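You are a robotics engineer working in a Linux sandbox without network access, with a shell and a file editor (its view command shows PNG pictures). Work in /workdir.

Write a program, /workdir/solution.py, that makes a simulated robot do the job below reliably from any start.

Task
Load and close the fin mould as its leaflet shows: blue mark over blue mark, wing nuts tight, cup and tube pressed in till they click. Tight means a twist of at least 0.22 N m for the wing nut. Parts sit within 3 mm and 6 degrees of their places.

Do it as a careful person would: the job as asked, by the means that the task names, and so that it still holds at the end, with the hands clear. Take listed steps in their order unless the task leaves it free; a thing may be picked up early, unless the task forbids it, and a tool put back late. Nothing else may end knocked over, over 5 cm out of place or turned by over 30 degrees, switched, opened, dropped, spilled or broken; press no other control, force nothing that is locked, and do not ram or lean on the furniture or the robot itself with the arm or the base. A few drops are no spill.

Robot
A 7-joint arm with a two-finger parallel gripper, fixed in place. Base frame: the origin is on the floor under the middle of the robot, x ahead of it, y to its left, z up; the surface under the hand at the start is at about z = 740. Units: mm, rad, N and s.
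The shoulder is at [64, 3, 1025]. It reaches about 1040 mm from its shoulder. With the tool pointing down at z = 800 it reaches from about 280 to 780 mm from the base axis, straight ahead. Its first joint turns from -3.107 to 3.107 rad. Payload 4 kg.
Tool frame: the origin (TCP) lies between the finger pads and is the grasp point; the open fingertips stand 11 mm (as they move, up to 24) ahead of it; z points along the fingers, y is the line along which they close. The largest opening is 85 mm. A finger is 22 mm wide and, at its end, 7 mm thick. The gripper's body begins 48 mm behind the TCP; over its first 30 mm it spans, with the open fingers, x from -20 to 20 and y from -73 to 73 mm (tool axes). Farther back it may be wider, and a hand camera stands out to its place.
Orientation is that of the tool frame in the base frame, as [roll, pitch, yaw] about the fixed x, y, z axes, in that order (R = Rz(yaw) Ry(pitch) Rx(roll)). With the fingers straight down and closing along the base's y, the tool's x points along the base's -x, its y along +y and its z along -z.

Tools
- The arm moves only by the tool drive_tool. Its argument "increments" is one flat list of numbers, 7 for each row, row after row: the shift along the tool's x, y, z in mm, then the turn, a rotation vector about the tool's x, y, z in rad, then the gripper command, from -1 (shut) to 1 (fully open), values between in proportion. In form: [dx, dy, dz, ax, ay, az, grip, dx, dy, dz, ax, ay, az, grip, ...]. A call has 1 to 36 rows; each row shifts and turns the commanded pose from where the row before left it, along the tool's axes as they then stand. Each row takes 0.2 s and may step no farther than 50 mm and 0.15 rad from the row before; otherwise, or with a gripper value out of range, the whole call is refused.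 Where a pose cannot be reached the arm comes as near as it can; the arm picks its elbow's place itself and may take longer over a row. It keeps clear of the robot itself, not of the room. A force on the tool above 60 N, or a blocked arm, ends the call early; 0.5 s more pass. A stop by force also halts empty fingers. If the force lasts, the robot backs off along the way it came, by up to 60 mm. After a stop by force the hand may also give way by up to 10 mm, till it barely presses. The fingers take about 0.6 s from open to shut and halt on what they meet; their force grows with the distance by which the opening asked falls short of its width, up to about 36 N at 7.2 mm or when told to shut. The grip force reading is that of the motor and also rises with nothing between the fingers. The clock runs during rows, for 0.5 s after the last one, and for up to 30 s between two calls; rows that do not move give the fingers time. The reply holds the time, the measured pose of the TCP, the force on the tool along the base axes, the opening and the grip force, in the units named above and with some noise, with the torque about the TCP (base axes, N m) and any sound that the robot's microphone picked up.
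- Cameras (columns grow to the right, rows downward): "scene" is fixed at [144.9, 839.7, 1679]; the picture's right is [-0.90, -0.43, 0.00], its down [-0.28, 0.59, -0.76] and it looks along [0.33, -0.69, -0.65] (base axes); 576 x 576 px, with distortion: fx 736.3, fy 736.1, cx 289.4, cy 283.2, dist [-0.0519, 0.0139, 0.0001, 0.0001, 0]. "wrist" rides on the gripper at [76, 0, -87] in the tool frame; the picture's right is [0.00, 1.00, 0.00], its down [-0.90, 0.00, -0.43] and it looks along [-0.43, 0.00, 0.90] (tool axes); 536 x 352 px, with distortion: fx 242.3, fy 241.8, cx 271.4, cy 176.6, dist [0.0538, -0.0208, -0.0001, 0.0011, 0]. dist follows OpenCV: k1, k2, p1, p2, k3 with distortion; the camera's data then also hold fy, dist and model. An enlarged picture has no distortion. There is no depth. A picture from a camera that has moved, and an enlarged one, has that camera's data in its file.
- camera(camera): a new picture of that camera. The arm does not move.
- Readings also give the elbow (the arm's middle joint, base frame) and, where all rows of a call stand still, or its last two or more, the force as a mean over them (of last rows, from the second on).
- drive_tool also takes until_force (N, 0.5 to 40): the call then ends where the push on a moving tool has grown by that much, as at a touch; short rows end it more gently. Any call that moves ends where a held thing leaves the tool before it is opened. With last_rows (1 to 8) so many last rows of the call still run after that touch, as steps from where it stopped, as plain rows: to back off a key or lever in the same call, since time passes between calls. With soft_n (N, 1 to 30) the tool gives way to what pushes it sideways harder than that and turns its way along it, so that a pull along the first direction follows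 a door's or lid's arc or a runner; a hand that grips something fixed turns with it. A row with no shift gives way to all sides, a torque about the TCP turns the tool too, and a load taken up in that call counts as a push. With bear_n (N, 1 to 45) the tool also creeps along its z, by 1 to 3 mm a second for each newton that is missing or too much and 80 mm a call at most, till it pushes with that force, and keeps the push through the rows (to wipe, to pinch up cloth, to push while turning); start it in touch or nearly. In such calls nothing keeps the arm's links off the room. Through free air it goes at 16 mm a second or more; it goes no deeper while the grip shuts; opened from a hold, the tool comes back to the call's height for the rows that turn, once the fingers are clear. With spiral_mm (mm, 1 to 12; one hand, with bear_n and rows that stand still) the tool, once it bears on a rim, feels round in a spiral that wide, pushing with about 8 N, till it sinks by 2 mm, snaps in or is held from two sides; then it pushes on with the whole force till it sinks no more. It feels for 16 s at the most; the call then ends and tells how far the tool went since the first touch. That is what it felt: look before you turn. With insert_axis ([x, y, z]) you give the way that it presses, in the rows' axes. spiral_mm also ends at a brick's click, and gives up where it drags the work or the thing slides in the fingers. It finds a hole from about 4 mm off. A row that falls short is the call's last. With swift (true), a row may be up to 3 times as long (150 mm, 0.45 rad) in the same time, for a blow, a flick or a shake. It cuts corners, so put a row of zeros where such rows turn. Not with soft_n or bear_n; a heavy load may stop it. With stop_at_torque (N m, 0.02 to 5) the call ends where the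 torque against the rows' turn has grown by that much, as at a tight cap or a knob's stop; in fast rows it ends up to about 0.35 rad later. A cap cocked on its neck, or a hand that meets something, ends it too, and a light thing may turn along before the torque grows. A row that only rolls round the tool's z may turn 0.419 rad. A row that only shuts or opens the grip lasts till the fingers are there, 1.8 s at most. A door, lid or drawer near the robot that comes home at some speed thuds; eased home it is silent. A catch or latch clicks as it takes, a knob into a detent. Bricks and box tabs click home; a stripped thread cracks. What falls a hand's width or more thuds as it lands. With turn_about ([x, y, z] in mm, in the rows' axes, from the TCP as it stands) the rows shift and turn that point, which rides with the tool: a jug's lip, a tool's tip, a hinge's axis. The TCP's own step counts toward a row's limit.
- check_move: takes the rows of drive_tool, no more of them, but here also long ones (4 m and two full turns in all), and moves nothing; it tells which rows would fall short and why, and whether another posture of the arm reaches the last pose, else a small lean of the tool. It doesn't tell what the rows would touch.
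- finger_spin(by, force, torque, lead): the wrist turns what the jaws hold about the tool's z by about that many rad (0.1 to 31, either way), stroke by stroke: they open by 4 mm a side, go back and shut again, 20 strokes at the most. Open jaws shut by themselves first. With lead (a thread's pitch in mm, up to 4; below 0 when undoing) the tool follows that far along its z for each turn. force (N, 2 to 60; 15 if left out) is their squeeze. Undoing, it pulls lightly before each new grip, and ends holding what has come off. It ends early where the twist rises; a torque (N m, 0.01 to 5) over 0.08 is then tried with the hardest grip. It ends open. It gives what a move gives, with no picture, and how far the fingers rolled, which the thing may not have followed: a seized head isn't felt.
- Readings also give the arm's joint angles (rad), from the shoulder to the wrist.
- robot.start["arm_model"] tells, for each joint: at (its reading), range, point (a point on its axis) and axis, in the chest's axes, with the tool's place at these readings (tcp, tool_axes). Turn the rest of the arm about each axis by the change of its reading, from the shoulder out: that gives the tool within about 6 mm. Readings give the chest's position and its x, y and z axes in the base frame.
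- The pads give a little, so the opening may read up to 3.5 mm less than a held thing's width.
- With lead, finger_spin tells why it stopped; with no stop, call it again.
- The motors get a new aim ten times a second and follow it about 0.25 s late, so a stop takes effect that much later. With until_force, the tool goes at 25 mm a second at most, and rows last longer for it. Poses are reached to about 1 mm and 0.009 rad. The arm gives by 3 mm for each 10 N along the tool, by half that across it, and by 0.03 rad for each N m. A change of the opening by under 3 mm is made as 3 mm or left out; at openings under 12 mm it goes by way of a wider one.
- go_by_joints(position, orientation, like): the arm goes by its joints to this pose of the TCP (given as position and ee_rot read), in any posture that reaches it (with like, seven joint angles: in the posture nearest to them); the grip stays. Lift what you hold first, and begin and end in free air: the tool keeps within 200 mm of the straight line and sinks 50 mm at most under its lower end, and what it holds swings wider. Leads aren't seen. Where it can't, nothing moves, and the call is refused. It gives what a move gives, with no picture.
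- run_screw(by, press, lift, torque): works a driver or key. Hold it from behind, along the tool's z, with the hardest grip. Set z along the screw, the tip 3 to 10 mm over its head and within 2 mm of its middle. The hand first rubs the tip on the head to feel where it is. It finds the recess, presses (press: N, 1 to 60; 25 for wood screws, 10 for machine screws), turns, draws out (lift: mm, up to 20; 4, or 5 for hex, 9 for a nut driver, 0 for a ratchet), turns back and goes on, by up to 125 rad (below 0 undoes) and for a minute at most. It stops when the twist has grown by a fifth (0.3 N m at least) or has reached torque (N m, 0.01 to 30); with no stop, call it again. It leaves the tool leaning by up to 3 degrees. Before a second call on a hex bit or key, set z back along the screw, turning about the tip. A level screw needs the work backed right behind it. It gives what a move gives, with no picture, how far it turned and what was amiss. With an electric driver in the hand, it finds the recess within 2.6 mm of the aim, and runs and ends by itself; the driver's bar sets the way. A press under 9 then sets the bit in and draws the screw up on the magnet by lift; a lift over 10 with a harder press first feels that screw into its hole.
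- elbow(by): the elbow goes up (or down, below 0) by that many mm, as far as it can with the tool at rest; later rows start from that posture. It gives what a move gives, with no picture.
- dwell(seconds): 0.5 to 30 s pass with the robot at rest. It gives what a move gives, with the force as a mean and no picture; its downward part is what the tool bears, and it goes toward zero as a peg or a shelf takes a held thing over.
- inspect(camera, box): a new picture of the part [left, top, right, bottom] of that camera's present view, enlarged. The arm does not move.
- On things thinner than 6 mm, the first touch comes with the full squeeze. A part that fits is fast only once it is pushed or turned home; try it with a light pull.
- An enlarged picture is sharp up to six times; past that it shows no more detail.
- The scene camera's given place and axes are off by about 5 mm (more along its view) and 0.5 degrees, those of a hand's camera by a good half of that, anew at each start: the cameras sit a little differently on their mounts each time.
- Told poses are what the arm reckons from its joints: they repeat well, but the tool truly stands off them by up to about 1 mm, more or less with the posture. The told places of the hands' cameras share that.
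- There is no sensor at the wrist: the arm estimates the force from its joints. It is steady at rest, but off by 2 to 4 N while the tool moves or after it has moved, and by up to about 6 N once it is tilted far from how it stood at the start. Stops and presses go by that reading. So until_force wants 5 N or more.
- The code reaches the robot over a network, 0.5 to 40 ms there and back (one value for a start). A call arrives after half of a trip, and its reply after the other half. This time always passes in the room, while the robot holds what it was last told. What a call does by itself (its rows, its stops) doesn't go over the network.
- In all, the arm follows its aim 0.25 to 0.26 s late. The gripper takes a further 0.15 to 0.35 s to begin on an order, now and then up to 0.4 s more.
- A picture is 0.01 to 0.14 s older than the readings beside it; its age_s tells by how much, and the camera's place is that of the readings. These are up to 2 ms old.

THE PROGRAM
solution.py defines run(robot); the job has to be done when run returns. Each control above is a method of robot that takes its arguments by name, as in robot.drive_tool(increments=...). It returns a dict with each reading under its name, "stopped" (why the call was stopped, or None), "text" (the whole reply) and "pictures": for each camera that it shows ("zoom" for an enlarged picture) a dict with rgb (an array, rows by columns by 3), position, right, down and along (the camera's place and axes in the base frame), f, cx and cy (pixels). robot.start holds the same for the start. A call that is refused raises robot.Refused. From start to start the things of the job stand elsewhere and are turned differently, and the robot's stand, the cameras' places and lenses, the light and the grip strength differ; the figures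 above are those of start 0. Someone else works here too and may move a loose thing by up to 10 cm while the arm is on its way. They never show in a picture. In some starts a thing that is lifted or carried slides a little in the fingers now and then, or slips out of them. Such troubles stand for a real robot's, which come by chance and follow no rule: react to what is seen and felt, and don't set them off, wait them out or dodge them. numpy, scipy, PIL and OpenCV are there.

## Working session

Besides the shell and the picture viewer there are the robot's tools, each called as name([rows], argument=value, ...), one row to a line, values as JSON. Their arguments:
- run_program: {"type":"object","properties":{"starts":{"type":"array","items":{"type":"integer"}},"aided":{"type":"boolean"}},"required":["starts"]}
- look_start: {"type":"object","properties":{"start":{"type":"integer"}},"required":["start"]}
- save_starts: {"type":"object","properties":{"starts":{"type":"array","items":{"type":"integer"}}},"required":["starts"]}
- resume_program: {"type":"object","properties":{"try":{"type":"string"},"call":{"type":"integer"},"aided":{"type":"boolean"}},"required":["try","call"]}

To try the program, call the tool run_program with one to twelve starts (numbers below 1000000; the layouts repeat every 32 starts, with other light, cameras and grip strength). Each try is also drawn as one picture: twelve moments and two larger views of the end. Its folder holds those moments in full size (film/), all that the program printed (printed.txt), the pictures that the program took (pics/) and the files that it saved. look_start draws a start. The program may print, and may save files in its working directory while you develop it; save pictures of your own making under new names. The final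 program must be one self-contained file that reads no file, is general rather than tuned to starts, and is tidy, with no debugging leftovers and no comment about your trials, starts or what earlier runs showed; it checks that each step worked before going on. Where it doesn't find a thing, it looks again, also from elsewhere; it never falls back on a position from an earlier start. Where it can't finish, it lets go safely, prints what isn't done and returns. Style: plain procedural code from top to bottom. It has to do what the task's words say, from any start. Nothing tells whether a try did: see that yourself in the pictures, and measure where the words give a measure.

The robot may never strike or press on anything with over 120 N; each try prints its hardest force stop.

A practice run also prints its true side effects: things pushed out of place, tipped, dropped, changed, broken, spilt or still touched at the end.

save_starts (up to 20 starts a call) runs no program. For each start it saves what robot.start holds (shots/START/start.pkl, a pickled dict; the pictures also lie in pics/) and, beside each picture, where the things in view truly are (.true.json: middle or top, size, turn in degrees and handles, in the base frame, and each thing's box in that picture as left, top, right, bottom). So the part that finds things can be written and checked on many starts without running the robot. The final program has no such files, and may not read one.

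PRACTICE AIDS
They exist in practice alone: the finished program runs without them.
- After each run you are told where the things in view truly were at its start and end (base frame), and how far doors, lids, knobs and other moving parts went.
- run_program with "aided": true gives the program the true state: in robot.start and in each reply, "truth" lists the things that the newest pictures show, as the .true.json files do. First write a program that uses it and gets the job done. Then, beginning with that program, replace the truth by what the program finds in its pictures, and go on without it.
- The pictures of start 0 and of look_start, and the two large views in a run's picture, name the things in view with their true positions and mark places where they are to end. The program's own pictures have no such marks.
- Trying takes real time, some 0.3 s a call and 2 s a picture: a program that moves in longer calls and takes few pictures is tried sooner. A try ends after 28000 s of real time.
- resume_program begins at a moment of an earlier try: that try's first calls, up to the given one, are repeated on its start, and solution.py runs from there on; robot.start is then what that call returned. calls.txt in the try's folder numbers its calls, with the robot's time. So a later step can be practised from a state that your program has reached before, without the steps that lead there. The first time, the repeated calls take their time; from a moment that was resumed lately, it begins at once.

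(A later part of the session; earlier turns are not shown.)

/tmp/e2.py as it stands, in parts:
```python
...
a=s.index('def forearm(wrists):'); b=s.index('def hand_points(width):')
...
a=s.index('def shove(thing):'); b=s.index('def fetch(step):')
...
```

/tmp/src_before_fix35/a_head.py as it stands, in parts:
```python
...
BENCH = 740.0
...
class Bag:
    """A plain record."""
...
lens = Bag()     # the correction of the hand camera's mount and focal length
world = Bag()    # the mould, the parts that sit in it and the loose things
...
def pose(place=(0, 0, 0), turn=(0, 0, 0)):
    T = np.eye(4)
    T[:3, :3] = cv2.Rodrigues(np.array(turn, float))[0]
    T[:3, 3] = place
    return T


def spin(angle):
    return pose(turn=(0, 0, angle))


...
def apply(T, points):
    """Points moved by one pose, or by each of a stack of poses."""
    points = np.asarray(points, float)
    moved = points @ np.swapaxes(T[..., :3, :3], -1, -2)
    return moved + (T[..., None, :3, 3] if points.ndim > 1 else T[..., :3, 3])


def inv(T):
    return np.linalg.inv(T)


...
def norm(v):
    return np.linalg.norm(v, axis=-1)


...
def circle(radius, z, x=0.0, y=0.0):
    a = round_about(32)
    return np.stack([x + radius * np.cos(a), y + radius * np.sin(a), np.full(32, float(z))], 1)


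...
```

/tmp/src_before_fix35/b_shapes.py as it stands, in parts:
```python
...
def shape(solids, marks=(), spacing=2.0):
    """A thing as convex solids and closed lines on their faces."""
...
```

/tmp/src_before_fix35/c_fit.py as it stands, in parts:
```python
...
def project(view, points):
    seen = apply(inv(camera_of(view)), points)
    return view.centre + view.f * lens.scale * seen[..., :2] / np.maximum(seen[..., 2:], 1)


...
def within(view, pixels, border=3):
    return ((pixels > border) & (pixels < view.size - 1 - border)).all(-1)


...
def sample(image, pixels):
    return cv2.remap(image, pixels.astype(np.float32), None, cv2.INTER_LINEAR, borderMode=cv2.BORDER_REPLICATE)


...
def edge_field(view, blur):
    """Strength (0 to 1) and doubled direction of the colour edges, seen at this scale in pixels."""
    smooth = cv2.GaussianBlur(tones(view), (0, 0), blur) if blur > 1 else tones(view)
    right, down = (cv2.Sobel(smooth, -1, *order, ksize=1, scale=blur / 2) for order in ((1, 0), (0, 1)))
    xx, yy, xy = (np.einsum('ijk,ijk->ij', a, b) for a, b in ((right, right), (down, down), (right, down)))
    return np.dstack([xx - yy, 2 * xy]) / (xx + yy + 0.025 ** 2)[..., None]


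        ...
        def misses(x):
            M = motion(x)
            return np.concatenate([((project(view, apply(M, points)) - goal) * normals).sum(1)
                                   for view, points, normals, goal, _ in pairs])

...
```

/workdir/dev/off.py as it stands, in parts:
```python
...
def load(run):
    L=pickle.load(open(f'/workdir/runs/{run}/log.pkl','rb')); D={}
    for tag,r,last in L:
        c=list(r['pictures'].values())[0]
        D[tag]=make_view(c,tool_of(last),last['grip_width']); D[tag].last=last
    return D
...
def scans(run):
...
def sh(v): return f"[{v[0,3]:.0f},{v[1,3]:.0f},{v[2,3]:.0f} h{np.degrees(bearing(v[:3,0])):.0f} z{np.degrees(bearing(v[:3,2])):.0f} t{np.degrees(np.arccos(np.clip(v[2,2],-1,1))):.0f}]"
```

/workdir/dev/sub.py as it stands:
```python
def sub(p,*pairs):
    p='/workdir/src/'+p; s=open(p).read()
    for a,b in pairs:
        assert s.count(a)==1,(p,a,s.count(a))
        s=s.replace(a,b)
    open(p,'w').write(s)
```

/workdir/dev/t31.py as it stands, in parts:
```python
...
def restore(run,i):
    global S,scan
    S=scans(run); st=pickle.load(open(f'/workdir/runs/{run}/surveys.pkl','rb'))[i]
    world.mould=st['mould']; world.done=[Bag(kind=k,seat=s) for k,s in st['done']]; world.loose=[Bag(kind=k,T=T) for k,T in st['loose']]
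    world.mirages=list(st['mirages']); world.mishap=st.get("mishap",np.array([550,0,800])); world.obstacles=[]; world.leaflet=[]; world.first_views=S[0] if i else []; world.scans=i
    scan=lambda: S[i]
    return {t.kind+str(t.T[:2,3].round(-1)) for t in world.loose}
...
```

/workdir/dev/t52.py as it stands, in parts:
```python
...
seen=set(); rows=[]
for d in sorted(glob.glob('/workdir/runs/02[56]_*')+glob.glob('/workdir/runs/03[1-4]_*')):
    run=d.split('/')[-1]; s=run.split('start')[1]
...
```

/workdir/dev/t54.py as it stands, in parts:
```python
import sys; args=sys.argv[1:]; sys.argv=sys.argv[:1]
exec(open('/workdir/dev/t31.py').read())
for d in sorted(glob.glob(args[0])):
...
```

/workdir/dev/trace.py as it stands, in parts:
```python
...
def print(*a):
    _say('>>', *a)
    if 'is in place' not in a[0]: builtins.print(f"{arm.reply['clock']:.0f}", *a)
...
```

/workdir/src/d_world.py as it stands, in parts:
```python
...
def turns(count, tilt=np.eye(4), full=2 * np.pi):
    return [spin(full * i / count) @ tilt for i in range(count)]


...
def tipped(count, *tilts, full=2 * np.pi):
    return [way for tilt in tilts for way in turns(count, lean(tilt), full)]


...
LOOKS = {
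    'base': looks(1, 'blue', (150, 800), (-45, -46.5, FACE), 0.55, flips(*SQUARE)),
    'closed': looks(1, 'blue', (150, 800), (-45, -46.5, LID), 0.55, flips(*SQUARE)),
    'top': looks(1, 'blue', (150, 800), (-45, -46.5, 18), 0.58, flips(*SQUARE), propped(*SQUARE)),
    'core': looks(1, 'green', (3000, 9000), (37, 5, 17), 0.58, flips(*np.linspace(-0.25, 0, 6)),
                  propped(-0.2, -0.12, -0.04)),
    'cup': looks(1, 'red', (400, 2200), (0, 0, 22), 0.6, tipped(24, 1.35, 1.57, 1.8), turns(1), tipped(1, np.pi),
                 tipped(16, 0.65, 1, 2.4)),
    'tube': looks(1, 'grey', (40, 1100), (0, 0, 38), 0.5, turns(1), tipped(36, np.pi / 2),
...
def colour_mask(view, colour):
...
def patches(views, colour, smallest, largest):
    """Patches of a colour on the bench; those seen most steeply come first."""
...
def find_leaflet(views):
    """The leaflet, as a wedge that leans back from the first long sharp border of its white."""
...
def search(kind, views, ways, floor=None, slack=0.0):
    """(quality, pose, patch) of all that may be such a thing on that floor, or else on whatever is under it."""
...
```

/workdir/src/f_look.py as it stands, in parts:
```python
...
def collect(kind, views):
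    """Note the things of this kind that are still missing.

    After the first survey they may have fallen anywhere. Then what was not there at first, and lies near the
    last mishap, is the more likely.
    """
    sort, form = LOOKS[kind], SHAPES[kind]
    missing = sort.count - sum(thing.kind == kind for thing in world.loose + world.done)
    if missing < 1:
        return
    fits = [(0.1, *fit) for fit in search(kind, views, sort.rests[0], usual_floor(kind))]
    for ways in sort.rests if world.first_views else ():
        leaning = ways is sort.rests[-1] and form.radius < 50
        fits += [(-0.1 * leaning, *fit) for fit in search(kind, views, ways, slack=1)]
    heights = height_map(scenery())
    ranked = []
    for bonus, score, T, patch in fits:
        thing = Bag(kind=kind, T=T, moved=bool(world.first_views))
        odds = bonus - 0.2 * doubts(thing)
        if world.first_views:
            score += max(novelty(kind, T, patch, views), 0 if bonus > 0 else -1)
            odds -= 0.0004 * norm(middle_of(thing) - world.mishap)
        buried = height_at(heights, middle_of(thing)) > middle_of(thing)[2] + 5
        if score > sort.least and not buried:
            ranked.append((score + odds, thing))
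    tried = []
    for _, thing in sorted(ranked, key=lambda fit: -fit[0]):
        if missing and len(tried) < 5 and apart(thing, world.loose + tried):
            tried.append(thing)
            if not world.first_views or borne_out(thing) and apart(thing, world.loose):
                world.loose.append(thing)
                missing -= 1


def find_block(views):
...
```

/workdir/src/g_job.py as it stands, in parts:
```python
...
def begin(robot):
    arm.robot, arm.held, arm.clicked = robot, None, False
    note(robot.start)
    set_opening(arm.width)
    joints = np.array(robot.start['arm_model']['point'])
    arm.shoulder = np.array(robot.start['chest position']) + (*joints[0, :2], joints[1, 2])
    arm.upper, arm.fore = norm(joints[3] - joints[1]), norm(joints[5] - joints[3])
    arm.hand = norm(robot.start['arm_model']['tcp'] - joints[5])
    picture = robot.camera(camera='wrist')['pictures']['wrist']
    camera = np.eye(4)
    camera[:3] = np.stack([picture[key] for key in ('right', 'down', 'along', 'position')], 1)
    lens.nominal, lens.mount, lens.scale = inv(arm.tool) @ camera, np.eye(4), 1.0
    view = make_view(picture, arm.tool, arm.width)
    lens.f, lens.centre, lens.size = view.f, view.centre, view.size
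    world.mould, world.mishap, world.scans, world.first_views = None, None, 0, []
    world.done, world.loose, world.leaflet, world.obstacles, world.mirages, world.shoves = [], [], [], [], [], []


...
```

```bash
cd /workdir && cat > dev/t56.py <<'E'
import sys; args=sys.argv[1:]; sys.argv=sys.argv[:1]
exec(open('/workdir/dev/t31.py').read())
LF=pickle.load(open('/workdir/dev/leaflets.pkl','rb'))
def foot_of(views):
    points = np.zeros((0, 3))
    for patch in patches(views, 'pale', 3000, np.inf):
        sharp = norm(sample(edge_field(patch.view, 1.5), project(patch.view, patch.outline)[None])[0]) > 0.6
        points = np.vstack([points, patch.outline[sharp]])
    points = points[(points[:, 0] > 550) & (abs(points[:, 1] - 50) < 400)]
    lines = []
    for angle in np.arange(-0.6, 0.6, 0.015):
        local = apply(spin(-angle), points)
        for offset in np.unique(local[:, 0] // 4) * 4:
            run = np.unique(local[abs(local[:, 0] - offset) < 4, 1] // 5) * 5
            if len(run) >= 16:
                run = max((run[(run >= first) & (run < first + 430)] for first in run), key=len)
                lines.append(Bag(length=len(run), angle=angle, offset=offset, ends=np.percentile(run, (2, 98))))
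    if not lines: return None
    longest = max(lines, key=lambda line: line.length)
    return min((line for line in lines if line.angle == longest.angle and line.length > 0.6 * longest.length), key=lambda line: line.offset)
seen={}
for d in sorted(glob.glob('/workdir/runs/03[1247]_*')+glob.glob('/workdir/runs/02[56]_*'),reverse=True):
    run=d.split('/')[-1]; s=int(run.split('start')[1])%32
    if s not in LF or seen.get(s,0)>=2: continue
    seen[s]=seen.get(s,0)+1
    t=LF[s]; F=pose((*t['centre'][:2],BENCH))@spin(np.radians(t['yaw']+90)); true=apply(F,[(-96.5,-210,0),(-96.5,210,0)])
    for i,V in enumerate(scans(run)[:3]):
        if i==0: m,sc=lens.mount,lens.scale; lens.mount,lens.scale=np.eye(4),1.0
        f=foot_of(V)
        if f is None: print(run,i,'none; true foot',true[:,:2].round().tolist())
        else:
            T=spin(f.angle)@pose((f.offset,0,BENCH)); loc=apply(inv(T),true)
            sight=[any(within(v,project(v,apply(T,(0,e,0))),8) for v in V) for e in f.ends+(-30,30)]
            print(run,i,'true x',true[:,0].round(),'dx',loc[:,0].round(),'short by',((loc[:,1]-f.ends)*(-1,1)).round(),'beyond in sight',np.array(sight,int),flush=True)
        if i==0: lens.mount,lens.scale=m,sc
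E
python3 dev/t56.py
```

```text
037_start31 0 true x [822. 807.] dx [-5. -7.] short by [16. 10.] beyond in sight [1 1]
037_start31 1 true x [822. 807.] dx [-1. -3.] short by [6. 6.] beyond in sight [1 1]
037_start30 0 true x [823. 764.] dx [12.  4.] short by [106.   7.] beyond in sight [1 1]
037_start30 1 true x [823. 764.] dx [ 4. -4.] short by [101.   2.] beyond in sight [1 1]
037_start30 2 true x [823. 764.] dx [-3. -5.] short by [-0. 12.] beyond in sight [1 1]
037_start28 0 true x [877. 862.] dx [-13. -15.] short by [47.  3.] beyond in sight [1 1]
037_start28 1 true x [877. 862.] dx [-1. -3.] short by [ 6. 32.] beyond in sight [1 1]
037_start28 2 none; true foot [[877.0, -48.0], [862.0, 372.0]]
037_start26 0 true x [787. 823.] dx [-2. -9.] short by [7. 5.] beyond in sight [1 1]
037_start25 0 true x [862. 891.] dx [-14. -10.] short by [18. 46.] beyond in sight [1 1]
037_start25 1 true x [862. 891.] dx [ 0. -8.] short by [12. 67.] beyond in sight [1 1]
037_start25 2 none; true foot [[862.0, -18.0], [891.0, 401.0]]
037_start21 0 none; true foot [[899.0, -174.0], [928.0, 245.0]]
037_start21 1 none; true foot [[899.0, -174.0], [928.0, 245.0]]
034_start82 0 true x [872. 872.] dx [-1. -0.] short by [9. 7.] beyond in sight [1 1]
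034_start82 1 true x [872. 872.] dx [-0. -7.] short by [ 5. 24.] beyond in sight [1 1]
034_start82 2 none; true foot [[872.0, -286.0], [872.0, 134.0]]
034_start80 0 true x [834. 805.] dx [5. 0.] short by [22.  9.] beyond in sight [1 1]
034_start80 1 true x [834. 805.] dx [-6. -4.] short by [5. 7.] beyond in sight [1 1]
034_start80 2 true x [834. 805.] dx [-6. -4.] short by [-0. 12.] beyond in sight [1 1]
034_start77 0 true x [708. 693.] dx [ 1. -2.] short by [ 3. 14.] beyond in sight [1 1]
034_start77 1 true x [708. 693.] dx [ 1. -2.] short by [ 8. 14.] beyond in sight [1 1]
034_start77 2 true x [708. 693.] dx [-3.  1.] short by [  1. 116.] beyond in sight [1 1]
034_start74 0 true x [797. 790.] dx [ 1. -6.] short by [130.   5.] beyond in sight [1 1]
034_start74 1 true x [797. 790.] dx [-2. -3.] short by [5. 7.] beyond in sight [1 1]
034_start74 2 true x [797. 790.] dx [-2. -3.] short by [ 5. 12.] beyond in sight [1 1]
034_start69 0 true x [819. 812.] dx [-0. -1.] short by [ 3. 13.] beyond in sight [1 1]
034_start69 1 true x [819. 812.] dx [-0. -1.] short by [50.  7.] beyond in sight [1 1]
034_start69 2 true x [819. 812.] dx [-4. -5.] short by [3. 9.] beyond in sight [1 1]
034_start67 0 true x [766. 686.] dx [-3. -1.] short by [ 0. 12.] beyond in sight [1 1]
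034_start67 1 true x [766. 686.] dx [-3. -1.] short by [5. 7.] beyond in sight [1 1]
034_start67 2 true x [766. 686.] dx [-3. -1.] short by [ 5. 11.] beyond in sight [1 1]
032_start47 0 true x [796. 855.] dx [-5. -3.] short by [ 4. 13.] beyond in sight [1 1]
032_start45 0 true x [708. 693.] dx [-3. -6.] short by [ 3. 14.] beyond in sight [1 1]
032_start45 1 true x [708. 693.] dx [ 1. -2.] short by [ 8. 14.] beyond in sight [1 1]
032_start43 0 true x [775. 724.] dx [10.  3.] short by [154.   6.] beyond in sight [1 1]
032_start40 0 true x [795. 766.] dx [ 1. -3.] short by [13. 16.] beyond in sight [1 1]
032_start37 0 true x [819. 812.] dx [-4. -5.] short by [62. 12.] beyond in sight [1 1]
032_start37 1 true x [819. 812.] dx [-0. -1.] short by [8. 8.] beyond in sight [1 1]
032_start36 0 true x [699. 800.] dx [ 2. -2.] short by [97. 11.] beyond in sight [1 1]
032_start36 1 true x [699. 800.] dx [-2. -0.] short by [5. 7.] beyond in sight [1 1]
031_start44 0 true x [832. 781.] dx [-9. -4.] short by [5. 7.] beyond in sight [1 1]
031_start44 1 true x [832. 781.] dx [ 1. -0.] short by [32.  8.] beyond in sight [1 1]
031_start42 0 true x [797. 790.] dx [-10. -11.] short by [5. 7.] beyond in sight [1 1]
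031_start39 0 true x [801. 765.] dx [8. 3.] short by [20. 11.] beyond in sight [1 1]
031_start35 0 true x [766. 686.] dx [-3. -8.] short by [4. 8.] beyond in sight [1 1]
031_start35 1 true x [766. 686.] dx [ 1. -4.] short by [4. 8.] beyond in sight [1 1]
031_start18 0 true x [872. 872.] dx [-0. -7.] short by [57.  9.] beyond in sight [1 1]
031_start17 0 true x [884. 884.] dx [-8. -7.] short by [171.   4.] beyond in sight [1 1]
031_start14 0 true x [757. 663.] dx [ 5. -2.] short by [5. 7.] beyond in sight [1 1]
026_start46 0 true x [757. 663.] dx [ 5. -2.] short by [137.   9.] beyond in sight [1 1]
026_start46 1 true x [757. 663.] dx [ 5. -2.] short by [171.   4.] beyond in sight [1 1]
026_start44 0 true x [832. 781.] dx [-9. -4.] short by [5. 7.] beyond in sight [1 1]
026_start44 1 true x [832. 781.] dx [ 1. -0.] short by [32.  8.] beyond in sight [1 1]
026_start44 2 true x [832. 781.] dx [-3. -4.] short by [ 3. 14.] beyond in sight [1 1]
026_start17 0 true x [884. 884.] dx [ -5. -11.] short by [173.   2.] beyond in sight [1 1]
026_start17 1 true x [884. 884.] dx [-4. -3.] short by [ 9. 17.] beyond in sight [1 1]
026_start17 2 none; true foot [[884.0, -176.0], [884.0, 244.0]]
026_start16 0 true x [834. 805.] dx [-10.  -8.] short by [-0. 12.] beyond in sight [1 1]
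026_start16 1 true x [834. 805.] dx [ 1. -4.] short by [22.  9.] beyond in sight [1 1]
025_start8 0 true x [795. 766.] dx [ 1. -3.] short by [ 5. 12.] beyond in sight [1 1]
025_start7 0 true x [801. 765.] dx [ 0. -5.] short by [ 1. 11.] beyond in sight [1 1]
025_start4 0 true x [699. 800.] dx [ 2. -2.] short by [62.  7.] beyond in sight [1 1]
025_start15 0 true x [796. 855.] dx [-0. -4.] short by [12.  5.] beyond in sight [1 1]
025_start15 1 true x [796. 855.] dx [-0. -4.] short by [7. 5.] beyond in sight [1 1]
025_start11 0 true x [775. 724.] dx [5. 4.] short by [4. 8.] beyond in sight [1 1]
```

```bash
cd /workdir && cat > dev/t57.py <<'E'
import sys; args=sys.argv[1:]; sys.argv=sys.argv[:1]
exec(open('/workdir/dev/t31.py').read())
LF=pickle.load(open('/workdir/dev/leaflets.pkl','rb'))
rows=[]
for run,i in (('037_start30',0),('031_start17',0),('026_start46',1),('037_start25',0)):
    V=scans(run)[i]; t=LF[int(run.split('start')[1])%32]
    F=pose((*t['centre'][:2],BENCH))@spin(np.radians(t['yaw']+90)); true=apply(F,[(-96.5,y,0) for y in np.linspace(-210,210,43)])
    vs=sorted([v for v in V if within(v,project(v,true)).sum()>8],key=lambda v:v.told[1,3])
    vs=[v for k,v in enumerate(vs) if k==0 or abs(v.told[1,3]-vs[k-1].told[1,3])>5][:4]
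    row=[]
    for v in vs:
        im=np.ascontiguousarray(v.rgb[:,:,::-1]).astype(np.uint8).copy(); m=colour_mask(v,'pale')
        cv2.drawContours(im,cv2.findContours(m,cv2.RETR_EXTERNAL,cv2.CHAIN_APPROX_NONE)[0],-1,(255,0,0),2)
        for u in project(v,true): cv2.circle(im,(int(u[0]),int(u[1])),2,(0,0,255),-1)
        row.append(cv2.resize(im,(380,250),interpolation=cv2.INTER_AREA))
    row+=[np.zeros((250,380,3),np.uint8)]*(4-len(row)); rows.append(np.hstack(row))
cv2.imwrite('/workdir/v/a.png',np.vstack(rows))
E
python3 dev/t57.py
```

```text
(no output)
```

View /workdir/v/a.png

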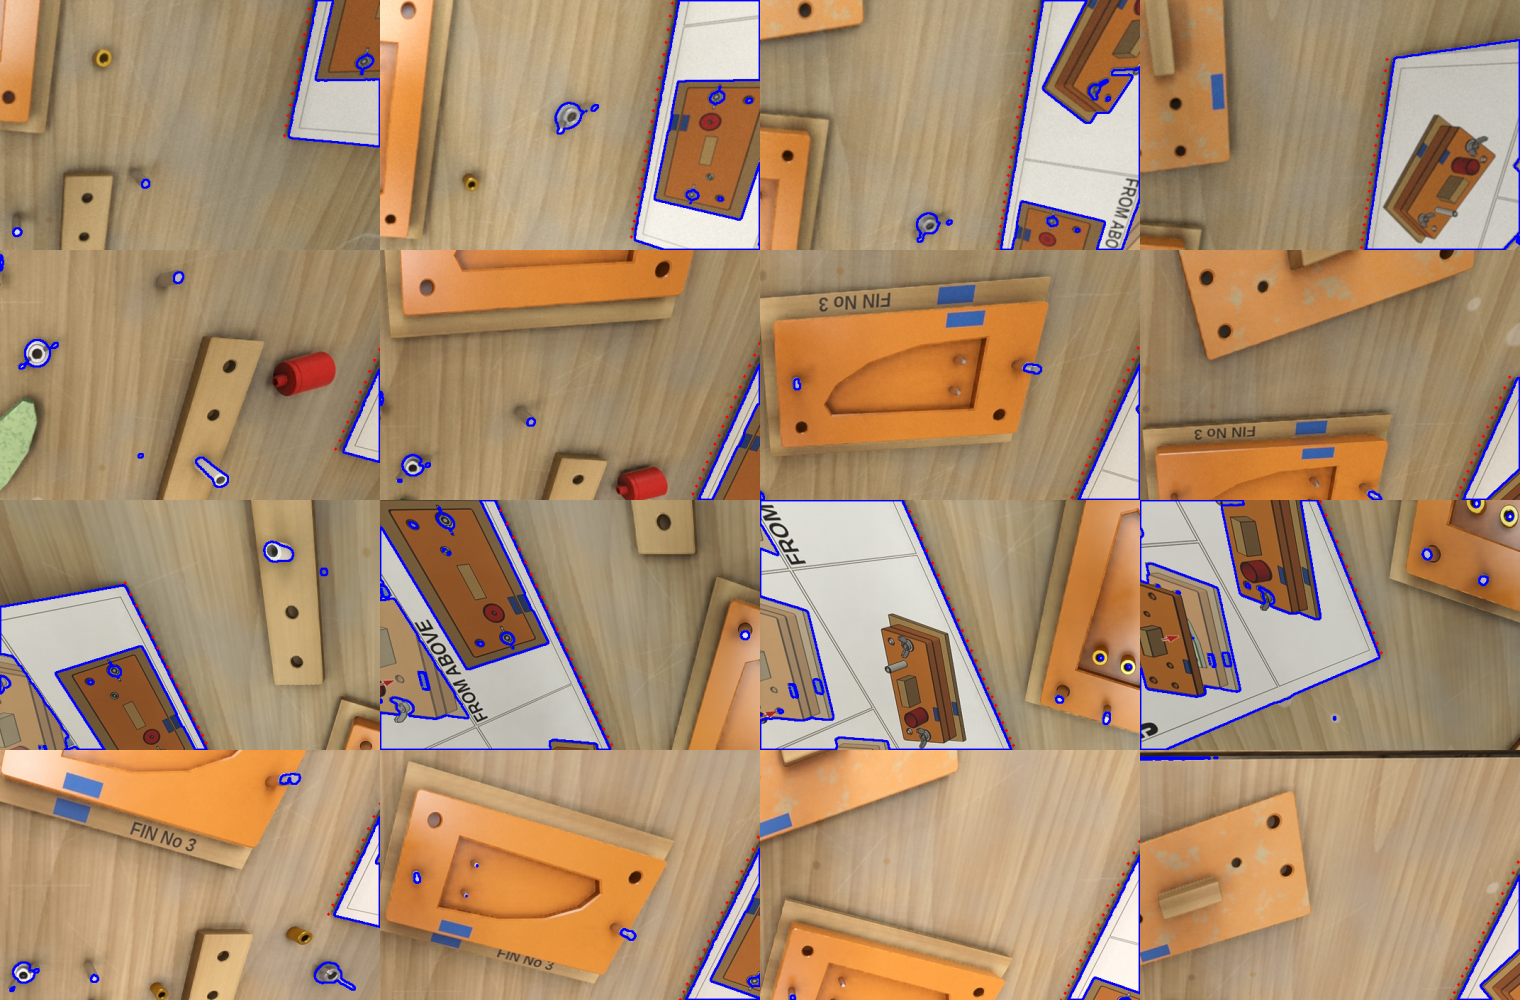

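```bash
cd /workdir && python3 - <<'E'
exec(open('/workdir/dev/sub.py').read())
sub('d_world.py',("""    longest = max(lines, key=lambda line: line.length)
    foot = min((line for line in lines if line.angle == longest.angle and line.length > 0.6 * longest.length),
               key=lambda line: line.offset)
    spare = max(15, 435 - np.ptp(foot.ends))
    wedge = [(x, y, z) for x, z in ((0, 0), (0, 8), (125, 270), (200, 0)) for y in foot.ends + (-spare, spare)]
    return [(shape([np.array(wedge)]), spin(foot.angle) @ pose((foot.offset, 0, BENCH)))]
""","""    longest = max(lines, key=lambda line: line.length)
    lines = [line for line in lines if line.angle == longest.angle and line.length > 0.6 * longest.length]
    front = min(line.offset for line in lines)
    ends = max((line for line in lines if line.offset < front + 14), key=lambda line: line.length).ends
    spare = max(15, 430 - np.ptp(ends))
    wedge = [(x, y, z) for x, z in ((0, 0), (0, 8), (125, 270), (200, 0)) for y in ends + (-spare, spare)]
    return [(shape([np.array(wedge)]), spin(longest.angle) @ pose((front, 0, BENCH)))]
"""))
E
cat > dev/t58.py <<'E'
import sys; args=sys.argv[1:]; sys.argv=sys.argv[:1]
exec(open('/workdir/dev/t31.py').read())
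LF=pickle.load(open('/workdir/dev/leaflets.pkl','rb'))
seen={}; out=[]
for d in sorted(glob.glob('/workdir/runs/03[1247]_*')+glob.glob('/workdir/runs/02[56]_*'),reverse=True):
    run=d.split('/')[-1]; s=int(run.split('start')[1])%32
    if s not in LF or seen.get(s,0)>=2: continue
    seen[s]=seen.get(s,0)+1
    t=LF[s]; F=pose((*t['centre'][:2],BENCH))@spin(np.radians(t['yaw']+90)); true=apply(F,[(-96.5,-210,0),(-96.5,210,0)])
    for i,V in enumerate(scans(run)[:3]):
        if i==0: m,sc=lens.mount,lens.scale; lens.mount,lens.scale=np.eye(4),1.0
        for form,T in find_leaflet(V):
            loc=apply(inv(T),true); e=form.corners[:2,1]
            out.append(f"{run[-2:]}/{i} x{true[:,0].max():.0f} {((e-loc[:,1])*(-1,1)).round().astype(int)}")
        if i==0: lens.mount,lens.scale=m,sc
print('; '.join(out))
E
python3 dev/t58.py
```

```text
31/0 x822 [21 11]; 31/1 x822 [16 16]; 30/0 x823 [19 13]; 30/1 x823 [14 18]; 30/2 x823 [22 10]; 28/0 x877 [13 57]; 28/1 x877 [42 16]; 26/0 x823 [15 17]; 25/0 x891 [56 28]; 25/1 x891 [77 17]; 82/0 x872 [17 15]; 82/1 x872 [34 15]; 80/0 x834 [19 13]; 80/1 x834 [17 15]; 80/2 x834 [22 10]; 77/0 x708 [24  8]; 77/1 x708 [24 13]; 77/2 x708 [23  9]; 74/0 x797 [19 13]; 74/1 x797 [17 15]; 74/2 x797 [22 10]; 69/0 x819 [24  8]; 69/1 x819 [19 13]; 69/2 x819 [19 13]; 67/0 x766 [22 10]; 67/1 x766 [17 15]; 67/2 x766 [27  5]; 47/0 x855 [23  9]; 45/0 x708 [24  8]; 45/1 x708 [24 13]; 43/0 x775 [20 12]; 40/0 x795 [27  5]; 37/0 x819 [24  8]; 37/1 x819 [19 13]; 36/0 x800 [18 14]; 36/1 x800 [17 15]; 44/0 x832 [17 15]; 44/1 x832 [19 13]; 42/0 x797 [17 15]; 39/0 x801 [21 11]; 35/0 x766 [18 14]; 35/1 x766 [18 14]; 18/0 x872 [21 11]; 17/0 x884 [ 14 181]; 14/0 x757 [17 15]; 46/0 x757 [22 10]; 46/1 x757 [17 15]; 44/0 x832 [17 15]; 44/1 x832 [19 13]; 44/2 x832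 [24  8]; 17/0 x884 [ 12 183]; 17/1 x884 [27 19]; 16/0 x834 [22 10]; 16/1 x834 [19 17]; t8/0 x795 [17 15]; t7/0 x801 [21 11]; t4/0 x800 [18 14]; 15/0 x855 [15 22]; 15/1 x855 [15 17]; 11/0 x775 [18 14]
```

```bash
cd /workdir && sed -i "s/patches(views, 'pale', 3000, np.inf)/patches(views, 'pale', 1200, np.inf)/" src/d_world.py && python3 dev/t58.py
```

```text
31/0 x822 [21 11]; 31/1 x822 [16 16]; 30/0 x823 [19 13]; 30/1 x823 [14 18]; 30/2 x823 [22 10]; 28/0 x877 [19 13]; 28/1 x877 [14 18]; 28/2 x877 [ 67 170]; 26/0 x823 [15 17]; 25/0 x891 [60  6]; 25/1 x891 [10 22]; 25/2 x891 [ 325 -246]; 21/0 x928 [191  66]; 21/1 x928 [138  13]; 82/0 x872 [17 15]; 82/1 x872 [35 16]; 82/2 x872 [49 59]; 80/0 x834 [19 13]; 80/1 x834 [17 15]; 80/2 x834 [22 10]; 77/0 x708 [24  8]; 77/1 x708 [24 13]; 77/2 x708 [23  9]; 74/0 x797 [19 13]; 74/1 x797 [17 15]; 74/2 x797 [22 10]; 69/0 x819 [24  8]; 69/1 x819 [19 13]; 69/2 x819 [19 13]; 67/0 x766 [22 10]; 67/1 x766 [17 15]; 67/2 x766 [27  5]; 47/0 x855 [23  9]; 45/0 x708 [24  8]; 45/1 x708 [24 13]; 43/0 x775 [20 12]; 40/0 x795 [27  5]; 37/0 x819 [24  8]; 37/1 x819 [19 13]; 36/0 x800 [18 14]; 36/1 x800 [17 15]; 44/0 x832 [17 15]; 44/1 x832 [19 13]; 42/0 x797 [17 15]; 39/0 x801 [21 11]; 35/0 x766 [18 14]; 35/1 x766 [18 14]; 18/0 x872 [21 11]; 17/0 x884 [17 15]; 14/0 x757 [17 15]; 46/0 x757 [22 10]; 46/1 x757 [17 15]; 44/0 x832 [17 15]; 44/1 x832 [19 13]; 44/2 x832 [24  8]; 17/0 x884 [16 16]; 17/1 x884 [27 19]; 16/0 x834 [22 10]; 16/1 x834 [19 17]; t8/0 x795 [17 15]; t7/0 x801 [21 11]; t4/0 x800 [18 14]; 15/0 x855 [15 22]; 15/1 x855 [15 17]; 11/0 x775 [18 14]
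```

```bash
cd /workdir && cat > dev/t59.py <<'E'
import sys; args=sys.argv[1:]; sys.argv=sys.argv[:1]
exec(open('/workdir/dev/t31.py').read())
V=scans('037_start25')[2]
for form,T in find_leaflet(V): print(apply(T,form.corners)[:2].round())
for p in patches(V,'pale',1200,np.inf):
    sharp = norm(sample(edge_field(p.view, 1.5), project(p.view, p.outline)[None])[0]) > 0.6
    print(p.place.round(),round(cv2.contourArea(cv2.convexHull(p.outline[:,:2].astype(np.float32)))),p.outline[:,:2].min(0).round(),p.outline[:,:2].max(0).round(),sharp.sum())
E
python3 dev/t59.py
```

```text
[[ 822. -341.  740.]
 [ 889.  154.  740.]]
[ 566. -334.  740.] 2469 [ 530. -362.] [ 604. -312.] 255
[ 566. -335.  740.] 2485 [ 530. -363.] [ 604. -312.] 258
[ 490. -480.  740.] 8031 [ 460. -573.] [ 531. -411.] 290
[ 457. -340.  740.] 66023 [ 285. -458.] [ 673. -219.] 1406
[ 454. -240.  740.] 60625 [ 285. -345.] [ 699. -105.] 1334
[ 397. -461.  740.] 51725 [ 259. -574.] [ 532. -336.] 384
[ 632. -277.  740.] 8857 [ 492. -301.] [ 832. -261.] 1314
[351. 441. 740.] 30245 [254. 346.] [443. 585.] 612
[370. 224. 740.] 26414 [286. 115.] [427. 354.] 397
[369.  -4. 740.] 26986 [ 284. -113.] [427. 126.] 412
[369. 111. 740.] 26859 [285.   2.] [427. 241.] 419
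[ 369. -121.  740.] 26774 [ 285. -230.] [427.  10.] 418
[369. 339. 740.] 26044 [286. 232.] [426. 466.] 525
[ 512. -435.  740.] 2074 [ 488. -457.] [ 542. -413.] 160
[ 564. -331.  740.] 1952 [ 531. -346.] [ 605. -312.] 152
[ 564. -331.  740.] 1946 [ 531. -346.] [ 605. -312.] 149
[ 693. -332.  740.] 1923 [ 652. -348.] [ 739. -318.] 284
[ 661. -279.  740.] 10791 [ 490. -303.] [ 886. -262.] 1255
[ 291. -461.  740.] 86507 [  56. -575.] [ 485. -336.] 138
[ 661. -487.  740.] 1305 [ 634. -503.] [ 689. -472.] 208
[ 319. -347.  740.] 87803 [  81. -458.] [ 513. -218.] 607
[ 306. -234.  740.] 79857 [  82. -345.] [ 513. -104.] 697
[258. 452. 740.] 72540 [ 49. 346.] [441. 585.] 604
[281. 227. 740.] 68589 [ 82. 115.] [427. 354.] 413
[281. 343. 740.] 68241 [ 83. 232.] [427. 471.] 556
[279.  -1. 740.] 69534 [  79. -113.] [427. 126.] 451
[280. 114. 740.] 69421 [80.  2.] [427. 242.] 445
[ 279. -118.  740.] 69341 [  80. -231.] [426.  10.] 416
[ 685. -335.  740.] 1390 [ 653. -346.] [ 716. -320.] 134
[ 696. -334.  740.] 1910 [ 653. -346.] [ 741. -320.] 199
[886.  32. 740.] 2003 [870.   2.] [915.  89.] 193
```

```bash
cd /workdir && python3 - <<'E'
exec(open('/workdir/dev/sub.py').read())
sub('d_world.py',("""            if len(run) >= 16:
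                run = max((run[(run >= first) & (run < first + 430)] for first in run), key=len)
                lines.append(""","""            run = max(np.split(run, np.flatnonzero(np.diff(run) > 70) + 1), key=len)
            if len(run) >= 16:
                lines.append("""))
E
python3 dev/t58.py; cat > dev/t60.py <<'E'
import sys; args=sys.argv[1:]; sys.argv=sys.argv[:1]
exec(open('/workdir/dev/t31.py').read())
import collections
R=collections.defaultdict(list)
for d in sorted(glob.glob('/workdir/runs/03[1247]_*')+glob.glob('/workdir/runs/02[56]_*'),reverse=True):
    run=d.split('/')[-1]; s=int(run.split('start')[1])%32
    for i,V in enumerate(scans(run)[:3]):
        L=find_leaflet(V)
        R[s].append(apply(L[0][1],L[0][0].corners)[:2,:2].ravel() if L else np.full(4,np.nan))
for s in sorted(R):
    A=np.array(R[s]); m=np.nanmedian(A,0); print(s,len(A),m.round(),'dev',abs(A-m).max(1).round())
E
python3 dev/t60.py 2>&1 | grep -v Warn
```

```text
31/0 x822 [19  9]; 31/1 x822 [16 16]; 30/0 x823 [19 13]; 30/1 x823 [14 18]; 30/2 x823 [22 10]; 28/0 x877 [14 13]; 28/1 x877 [14 18]; 28/2 x877 [ 67 170]; 26/0 x823 [13 14]; 25/0 x891 [60  6]; 25/1 x891 [10 22]; 25/2 x891 [325  29]; 21/0 x928 [191  66]; 21/1 x928 [138  13]; 82/0 x872 [17 15]; 82/1 x872 [35 16]; 82/2 x872 [49 59]; 80/0 x834 [19 13]; 80/1 x834 [17 15]; 80/2 x834 [22 10]; 77/0 x708 [23  4]; 77/1 x708 [24 13]; 77/2 x708 [23  9]; 74/0 x797 [19 13]; 74/1 x797 [17 15]; 74/2 x797 [22 10]; 69/0 x819 [21  6]; 69/1 x819 [14 14]; 69/2 x819 [19 13]; 67/0 x766 [22 10]; 67/1 x766 [17 15]; 67/2 x766 [22  5]; 47/0 x855 [23  9]; 45/0 x708 [24  8]; 45/1 x708 [24 13]; 43/0 x775 [20 12]; 40/0 x795 [40 -2]; 37/0 x819 [21  6]; 37/1 x819 [19 13]; 36/0 x800 [18 14]; 36/1 x800 [12 15]; 44/0 x832 [27  8]; 44/1 x832 [29  6]; 42/0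 x797 [17 15]; 39/0 x801 [21 11]; 35/0 x766 [17 10]; 35/1 x766 [18 14]; 18/0 x872 [21 11]; 17/0 x884 [17 15]; 14/0 x757 [17 15]; 46/0 x757 [22  6]; 46/1 x757 [17 15]; 44/0 x832 [27  8]; 44/1 x832 [30  6]; 44/2 x832 [34  1]; 17/0 x884 [16 16]; 17/1 x884 [27 19]; 16/0 x834 [22 10]; 16/1 x834 [19 17]; t8/0 x795 [17 10]; t7/0 x801 [41  3]; t4/0 x800 [17 10]; 15/0 x855 [15 22]; 15/1 x855 [15 17]; 11/0 x775 [18 14]
0 2 [ 844. -311.  884.  142.] dev [2. 2.]
1 5 [ 803. -153.  860.  293.] dev [3. 3. 4. 3. 4.]
2 7 [ 811. -267.  873.  184.] dev [5. 4. 5. 5. 3. 5. 5.]
3 6 [ 773. -136.  687.  305.] dev [ 3.  8.  2.  2.  7. 20.]
4 3 [ 696. -201.  810.  237.] dev [0. 6. 0.]
5 8 [ 820. -231.  813.  221.] dev [4. 5. 4. 5. 0. 5. 0. 0.]
6 2 [ 878. -155.  891.  302.] dev [2. 2.]
7 2 [ 805. -223.  768.  231.] dev [11. 11.]
8 2 [ 800. -249.  773.  208.] dev [0. 0.]
9 2 [ 800. -219.  834.  229.] dev [3. 3.]
10 5 [ 799. -207.  792.  245.] dev [0. 5. 0. 4. 0.]
11 2 [ 777. -288.  727.  159.] dev [3. 3.]
12 9 [ 839. -311.  780.  142.] dev [ 5.  5.  5.  4.  5. 25. 25. 29. 31.]
13 9 [708.   8. 694. 460.] dev [1. 4. 4. 1. 4. 1. 4. 4. 4.]
14 6 [ 757. -194.  663.  247.] dev [1. 5. 5. 1. 1. 5.]
15 3 [ 798. -186.  859.  263.] dev [3. 5. 6.]
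16 5 [ 839. -159.  808.  293.] dev [4. 3. 3. 4. 5.]
17 4 [ 892. -198.  892.  258.] dev [ 5.  0.  5. nan]
18 6 [ 871. -307.  878.  150.] dev [ 0. 15. 43.  5.  5.  5.]
19 5 [ 736. -256.  777.  194.] dev [0. 0. 5. 0. 0.]
21 2 [ 887. -339.  938.  283.] dev [27. 27.]
25 3 [857. -70. 901. 422.] dev [  9.  42. 270.]
26 1 [ 788. -130.  828.  315.] dev [0.]
28 3 [878. -67. 865. 390.] dev [  5.   5. 152.]
30 3 [ 829. -126.  766.  320.] dev [3. 8. 2.]
31 2 [ 823. -231.  810.  220.] dev [2. 2.]
```

```bash
cd /workdir && python3 - <<'E'
exec(open('/workdir/dev/sub.py').read())
sub('d_world.py',("ends=np.percentile(run, (2, 98))","ends=run[[0, -1]] + (0, 5)"),("spare = max(15, 430 - np.ptp(ends))","spare = max(14, 430 - np.ptp(ends))"))
E
python3 dev/t58.py; sed -n '/^def find_leaflet/,/^def rested/p' src/d_world.py
```

```text
31/0 x822 [24 19]; 31/1 x822 [16 22]; 30/0 x823 [20 18]; 30/1 x823 [15 23]; 30/2 x823 [23 15]; 28/0 x877 [19 24]; 28/1 x877 [14 24]; 28/2 x877 [ 59 166]; 26/0 x823 [18 25]; 25/0 x891 [47 -2]; 25/1 x891 [11 27]; 25/2 x891 [318  27]; 21/0 x928 [183  62]; 21/1 x928 [128   7]; 82/0 x872 [18 20]; 82/1 x872 [22  8]; 82/2 x872 [37 53]; 80/0 x834 [20 18]; 80/1 x834 [18 20]; 80/2 x834 [23 15]; 77/0 x708 [29 14]; 77/1 x708 [20 13]; 77/2 x708 [24 14]; 74/0 x797 [19 19]; 74/1 x797 [17 21]; 74/2 x797 [22 16]; 69/0 x819 [27 16]; 69/1 x819 [19 24]; 69/2 x819 [19 19]; 67/0 x766 [22 16]; 67/1 x766 [17 21]; 67/2 x766 [27 16]; 47/0 x855 [23 15]; 45/0 x708 [25 13]; 45/1 x708 [20 13]; 43/0 x775 [20 18]; 40/0 x795 [77 11]; 37/0 x819 [27 16]; 37/1 x819 [19 19]; 36/0 x800 [19 19]; 36/1 x800 [18 25]; 44/0 x832 [57 21]; 44/1 x832 [59 19]; 42/0 x797 [17 21]; 39/0 x801 [22 16]; 35/0 x766 [22 21]; 35/1 x766 [18 20]; 18/0 x872 [21 17]; 17/0 x884 [18 20]; 14/0 x757 [18 20]; 46/0 x757 [27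 16]; 46/1 x757 [18 20]; 44/0 x832 [57 21]; 44/1 x832 [59 19]; 44/2 x832 [64 14]; 17/0 x884 [16 22]; 17/1 x884 [14 11]; 16/0 x834 [23 15]; 16/1 x834 [15 18]; t8/0 x795 [67 21]; t7/0 x801 [97 16]; t4/0 x800 [23 20]; 15/0 x855 [10 23]; 15/1 x855 [15 23]; 11/0 x775 [19 19]
def find_leaflet(views):
    """The leaflet, as a wedge that leans back from the first long sharp border of its white."""
    points = np.zeros((0, 3))
    for patch in patches(views, 'pale', 1200, np.inf):
        sharp = norm(sample(edge_field(patch.view, 1.5), project(patch.view, patch.outline)[None])[0]) > 0.6
        points = np.vstack([points, patch.outline[sharp]])
    points = points[(points[:, 0] > 550) & (abs(points[:, 1] - 50) < 400)]
    lines = []
    for angle in np.arange(-0.6, 0.6, 0.015):
        local = apply(spin(-angle), points)
        for offset in np.unique(local[:, 0] // 4) * 4:
            run = np.unique(local[abs(local[:, 0] - offset) < 4, 1] // 5) * 5
            run = max(np.split(run, np.flatnonzero(np.diff(run) > 70) + 1), key=len)
            if len(run) >= 16:
                lines.append(Bag(length=len(run), angle=angle, offset=offset, ends=run[[0, -1]] + (0, 5)))
    if not lines:
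        return []
    longest = max(lines, key=lambda line: line.length)
    lines = [line for line in lines if line.angle == longest.angle and line.length > 0.6 * longest.length]
    front = min(line.offset for line in lines)
    ends = max((line for line in lines if line.offset < front + 14), key=lambda line: line.length).ends
    spare = max(14, 430 - np.ptp(ends))
    wedge = [(x, y, z) for x, z in ((0, 0), (0, 8), (125, 270), (200, 0)) for y in ends + (-spare, spare)]
    return [(shape([np.array(wedge)]), spin(longest.angle) @ pose((front, 0, BENCH)))]


def rested(form, turn, floor):
```

```bash
cd /workdir && sed -i 's/np.diff(run) > 70/np.diff(run) > 25/' src/d_world.py && python3 dev/t58.py
```

```text
31/0 x822 [24 19]; 31/1 x822 [16 22]; 30/0 x823 [20 18]; 30/1 x823 [15 23]; 30/2 x823 [23 15]; 28/0 x877 [19 24]; 28/1 x877 [14 24]; 28/2 x877 [ 59 276]; 26/0 x823 [18 25]; 25/0 x891 [47 -2]; 25/1 x891 [11 27]; 25/2 x891 [318  27]; 21/0 x928 [183  62]; 21/1 x928 [243   7]; 82/0 x872 [18 20]; 82/1 x872 [22  8]; 82/2 x872 [37 53]; 80/0 x834 [20 18]; 80/1 x834 [18 20]; 80/2 x834 [23 15]; 77/0 x708 [29 14]; 77/1 x708 [20 13]; 77/2 x708 [24 14]; 74/0 x797 [19 19]; 74/1 x797 [17 21]; 74/2 x797 [22 16]; 69/0 x819 [27 16]; 69/1 x819 [19 24]; 69/2 x819 [19 19]; 67/0 x766 [22 16]; 67/1 x766 [17 21]; 67/2 x766 [27 16]; 47/0 x855 [23 15]; 45/0 x708 [25 13]; 45/1 x708 [20 13]; 43/0 x775 [20 18]; 40/0 x795 [27 11]; 37/0 x819 [27 16]; 37/1 x819 [19 19]; 36/0 x800 [19 19]; 36/1 x800 [18 25]; 44/0 x832 [17 21]; 44/1 x832 [19 19]; 42/0 x797 [17 21]; 39/0 x801 [22 16]; 35/0 x766 [22 21]; 35/1 x766 [18 20]; 18/0 x872 [21 17]; 17/0 x884 [18 20]; 14/0 x757 [18 20]; 46/0 x757 [27 16]; 46/1 x757 [18 20]; 44/0 x832 [17 21]; 44/1 x832 [19 19]; 44/2 x832 [24 14]; 17/0 x884 [16 22]; 17/1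 x884 [14 11]; 16/0 x834 [23 15]; 16/1 x834 [15 18]; t8/0 x795 [17 21]; t7/0 x801 [22 16]; t4/0 x800 [23 20]; 15/0 x855 [10 23]; 15/1 x855 [15 23]; 11/0 x775 [19 19]
```

```bash
cd /workdir && python3 - <<'E'
exec(open('/workdir/dev/sub.py').read())
sub('d_world.py',("""0.6, tipped(24, 1.35, 1.57, 1.8), turns(1), tipped(1, np.pi),
                 tipped(16, 0.65, 1, 2.4)),""","""0.6, tipped(24, 1.35, 1.57, 1.8, 0.65), turns(1),
                 tipped(1, np.pi), tipped(16, 1, 2.4)),"""))
sub('f_look.py',("""    After the first survey they may have fallen anywhere. Then what was not there at first, and lies near the
    last mishap, is the more likely.
""","""    After the first survey they may have fallen anywhere. Then what was not there at first, and lies near the
    last mishap, is the more likely. What was there at first counts if it rests as usual, or nothing else turns up.
"""),
("0 if bonus > 0 else -1)","0 if bonus > 0 or world.misses[kind] > 1 else -1)"),
("""                missing -= 1
""","""                missing -= 1
    world.misses[kind] = world.misses[kind] + 1 if missing else 0
"""))
sub('g_job.py',("""    world.mould, world.mishap, world.scans, world.first_views = None, None, 0, []
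""","""    world.mould, world.mishap, world.scans, world.misses, world.first_views = None, None, 0, dict.fromkeys(LOOKS, 0), []
"""))
E
sed -i 's/world.scans=i$/world.scans=i; world.misses=dict.fromkeys(LOOKS,0)/' dev/t31.py
cat > dev/t61.py <<'E'
import sys; args=sys.argv[1:]; sys.argv=sys.argv[:1]
exec(open('/workdir/dev/t31.py').read())
seen=set()
for d in sorted(glob.glob('/workdir/runs/03[1247]_*')+glob.glob('/workdir/runs/02[56]_*'),reverse=True):
    run=d.split('/')[-1]; s=int(run.split('start')[1])%32
    if s in seen and s not in (11,28): continue
    seen.add(s)
    L=pickle.load(open(d+'/log.pkl','rb')); e=[e for e in L if e['loose'] and sum(k=='bush' for k,_ in e['loose'])==2][0]
    restore(run,0); world.mould=e['mould']; world.loose=[Bag(kind=k,T=T) for k,T in e['loose'] if k in ('top','core')]
    world.leaflet=find_leaflet(S[0])
    fits=sorted(search('cup',S[0],LOOKS['cup'].rests[0],BENCH),key=lambda f:-f[0])
    print(run,[(float(round(f[0],2)),sh(f[1])) for f in fits[:2]],'was',[sh(T) for k,T in e['loose'] if k=='cup'],flush=True)
E
python3 dev/t61.py; awk 'length>120{print FILENAME": "FNR": "length}' src/*.py
```

```text
037_start31 [(0.9, '[751,-24,756 h58 z135 t89]'), (0.88, '[752,-24,756 h-156 z135 t89]')] was ['[751,-24,756 h58 z135 t89]']
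037_start30 [(0.82, '[510,-190,754 h-171 z172 t88]')] was ['[510,-190,754 h-171 z172 t88]']
037_start28 [(0.92, '[655,-65,743 h-104 z-99 t40]')] was ['[658,-104,751 h102 z102 t74]']
037_start26 [(0.86, '[480,-323,755 h166 z73 t90]')] was ['[480,-323,755 h166 z73 t90]']
037_start25 [(0.84, '[716,-176,756 h-84 z90 t91]')] was ['[716,-176,756 h-84 z90 t91]']
037_start21 [(0.76, '[656,-212,755 h-16 z-51 t88]'), (0.72, '[685,-250,755 h108 z128 t89]')] was ['[656,-212,755 h-16 z-51 t88]']
034_start82 [(0.68, '[746,-183,755 h-101 z89 t91]')] was ['[746,-183,755 h-101 z89 t91]']
034_start80 [(0.83, '[510,-249,756 h-143 z96 t91]'), (0.79, '[510,-249,756 h-6 z94 t90]')] was ['[510,-249,756 h-143 z96 t91]']
034_start77 [(0.81, '[349,-55,754 h-147 z-27 t91]')] was ['[349,-55,754 h-147 z-27 t91]']
034_start74 [(0.87, '[598,-114,756 h10 z-157 t91]')] was ['[598,-114,756 h10 z-157 t91]']
034_start69 [(0.8, '[453,-294,755 h-128 z126 t92]')] was ['[453,-294,755 h-128 z126 t92]']
034_start67 [(0.79, '[512,-192,756 h147 z-68 t91]')] was ['[512,-192,756 h147 z-68 t91]']
032_start51 [(0.85, '[523,-179,755 h-111 z-39 t88]'), (0.85, '[523,-179,755 h-80 z-38 t88]')] was ['[523,-179,755 h-111 z-39 t88]']
032_start47 [(0.78, '[467,-81,757 h-19 z-154 t91]')] was ['[467,-81,757 h-19 z-154 t91]']
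032_start43 [(0.81, '[600,-344,764 h78 z-86 t104]')] was ['[600,-344,764 h78 z-86 t104]']
032_start41 [(0.9, '[741,-146,754 h-3 z174 t90]')] was ['[741,-146,754 h-3 z174 t90]']
032_start40 [(0.89, '[678,29,756 h-3 z87 t90]')] was ['[678,29,756 h-3 z87 t90]']
032_start38 [(0.81, '[740,-340,757 h94 z9 t90]'), (0.8, '[739,-339,758 h142 z8 t91]')] was ['[740,-340,757 h94 z9 t90]']
032_start36 [(0.82, '[618,-9,754 h-75 z13 t90]')] was ['[618,-9,754 h-75 z13 t90]']
032_start33 [(0.81, '[654,-286,755 h7 z-90 t90]')] was ['[654,-286,755 h7 z-90 t90]']
032_start32 [(0.82, '[617,-183,754 h-128 z-12 t90]')] was ['[617,-183,754 h-128 z-12 t90]']
032_start2 [(0.82, '[739,-233,754 h21 z10 t89]'), (0.76, '[784,-225,755 h-127 z-173 t87]')] was ['[737,-232,756 h4 z10 t89]']
031_start44 [(0.9, '[752,-57,755 h31 z127 t90]')] was ['[752,-57,755 h31 z127 t90]']
031_start39 [(0.85, '[519,-242,756 h-62 z40 t91]'), (0.84, '[519,-242,758 h131 z39 t90]')] was ['[519,-242,756 h-62 z40 t91]']
031_start17 [(0.74, '[788,-104,753 h-157 z17 t91]')] was ['[787,-104,754 h117 z17 t90]']
031_start14 [(0.8, '[589,-278,764 h89 z-122 t102]')] was ['[589,-278,764 h89 z-122 t102]']
025_start11 [(0.83, '[601,-344,764 h63 z-86 t104]')] was ['[601,-344,764 h63 z-86 t104]']
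```

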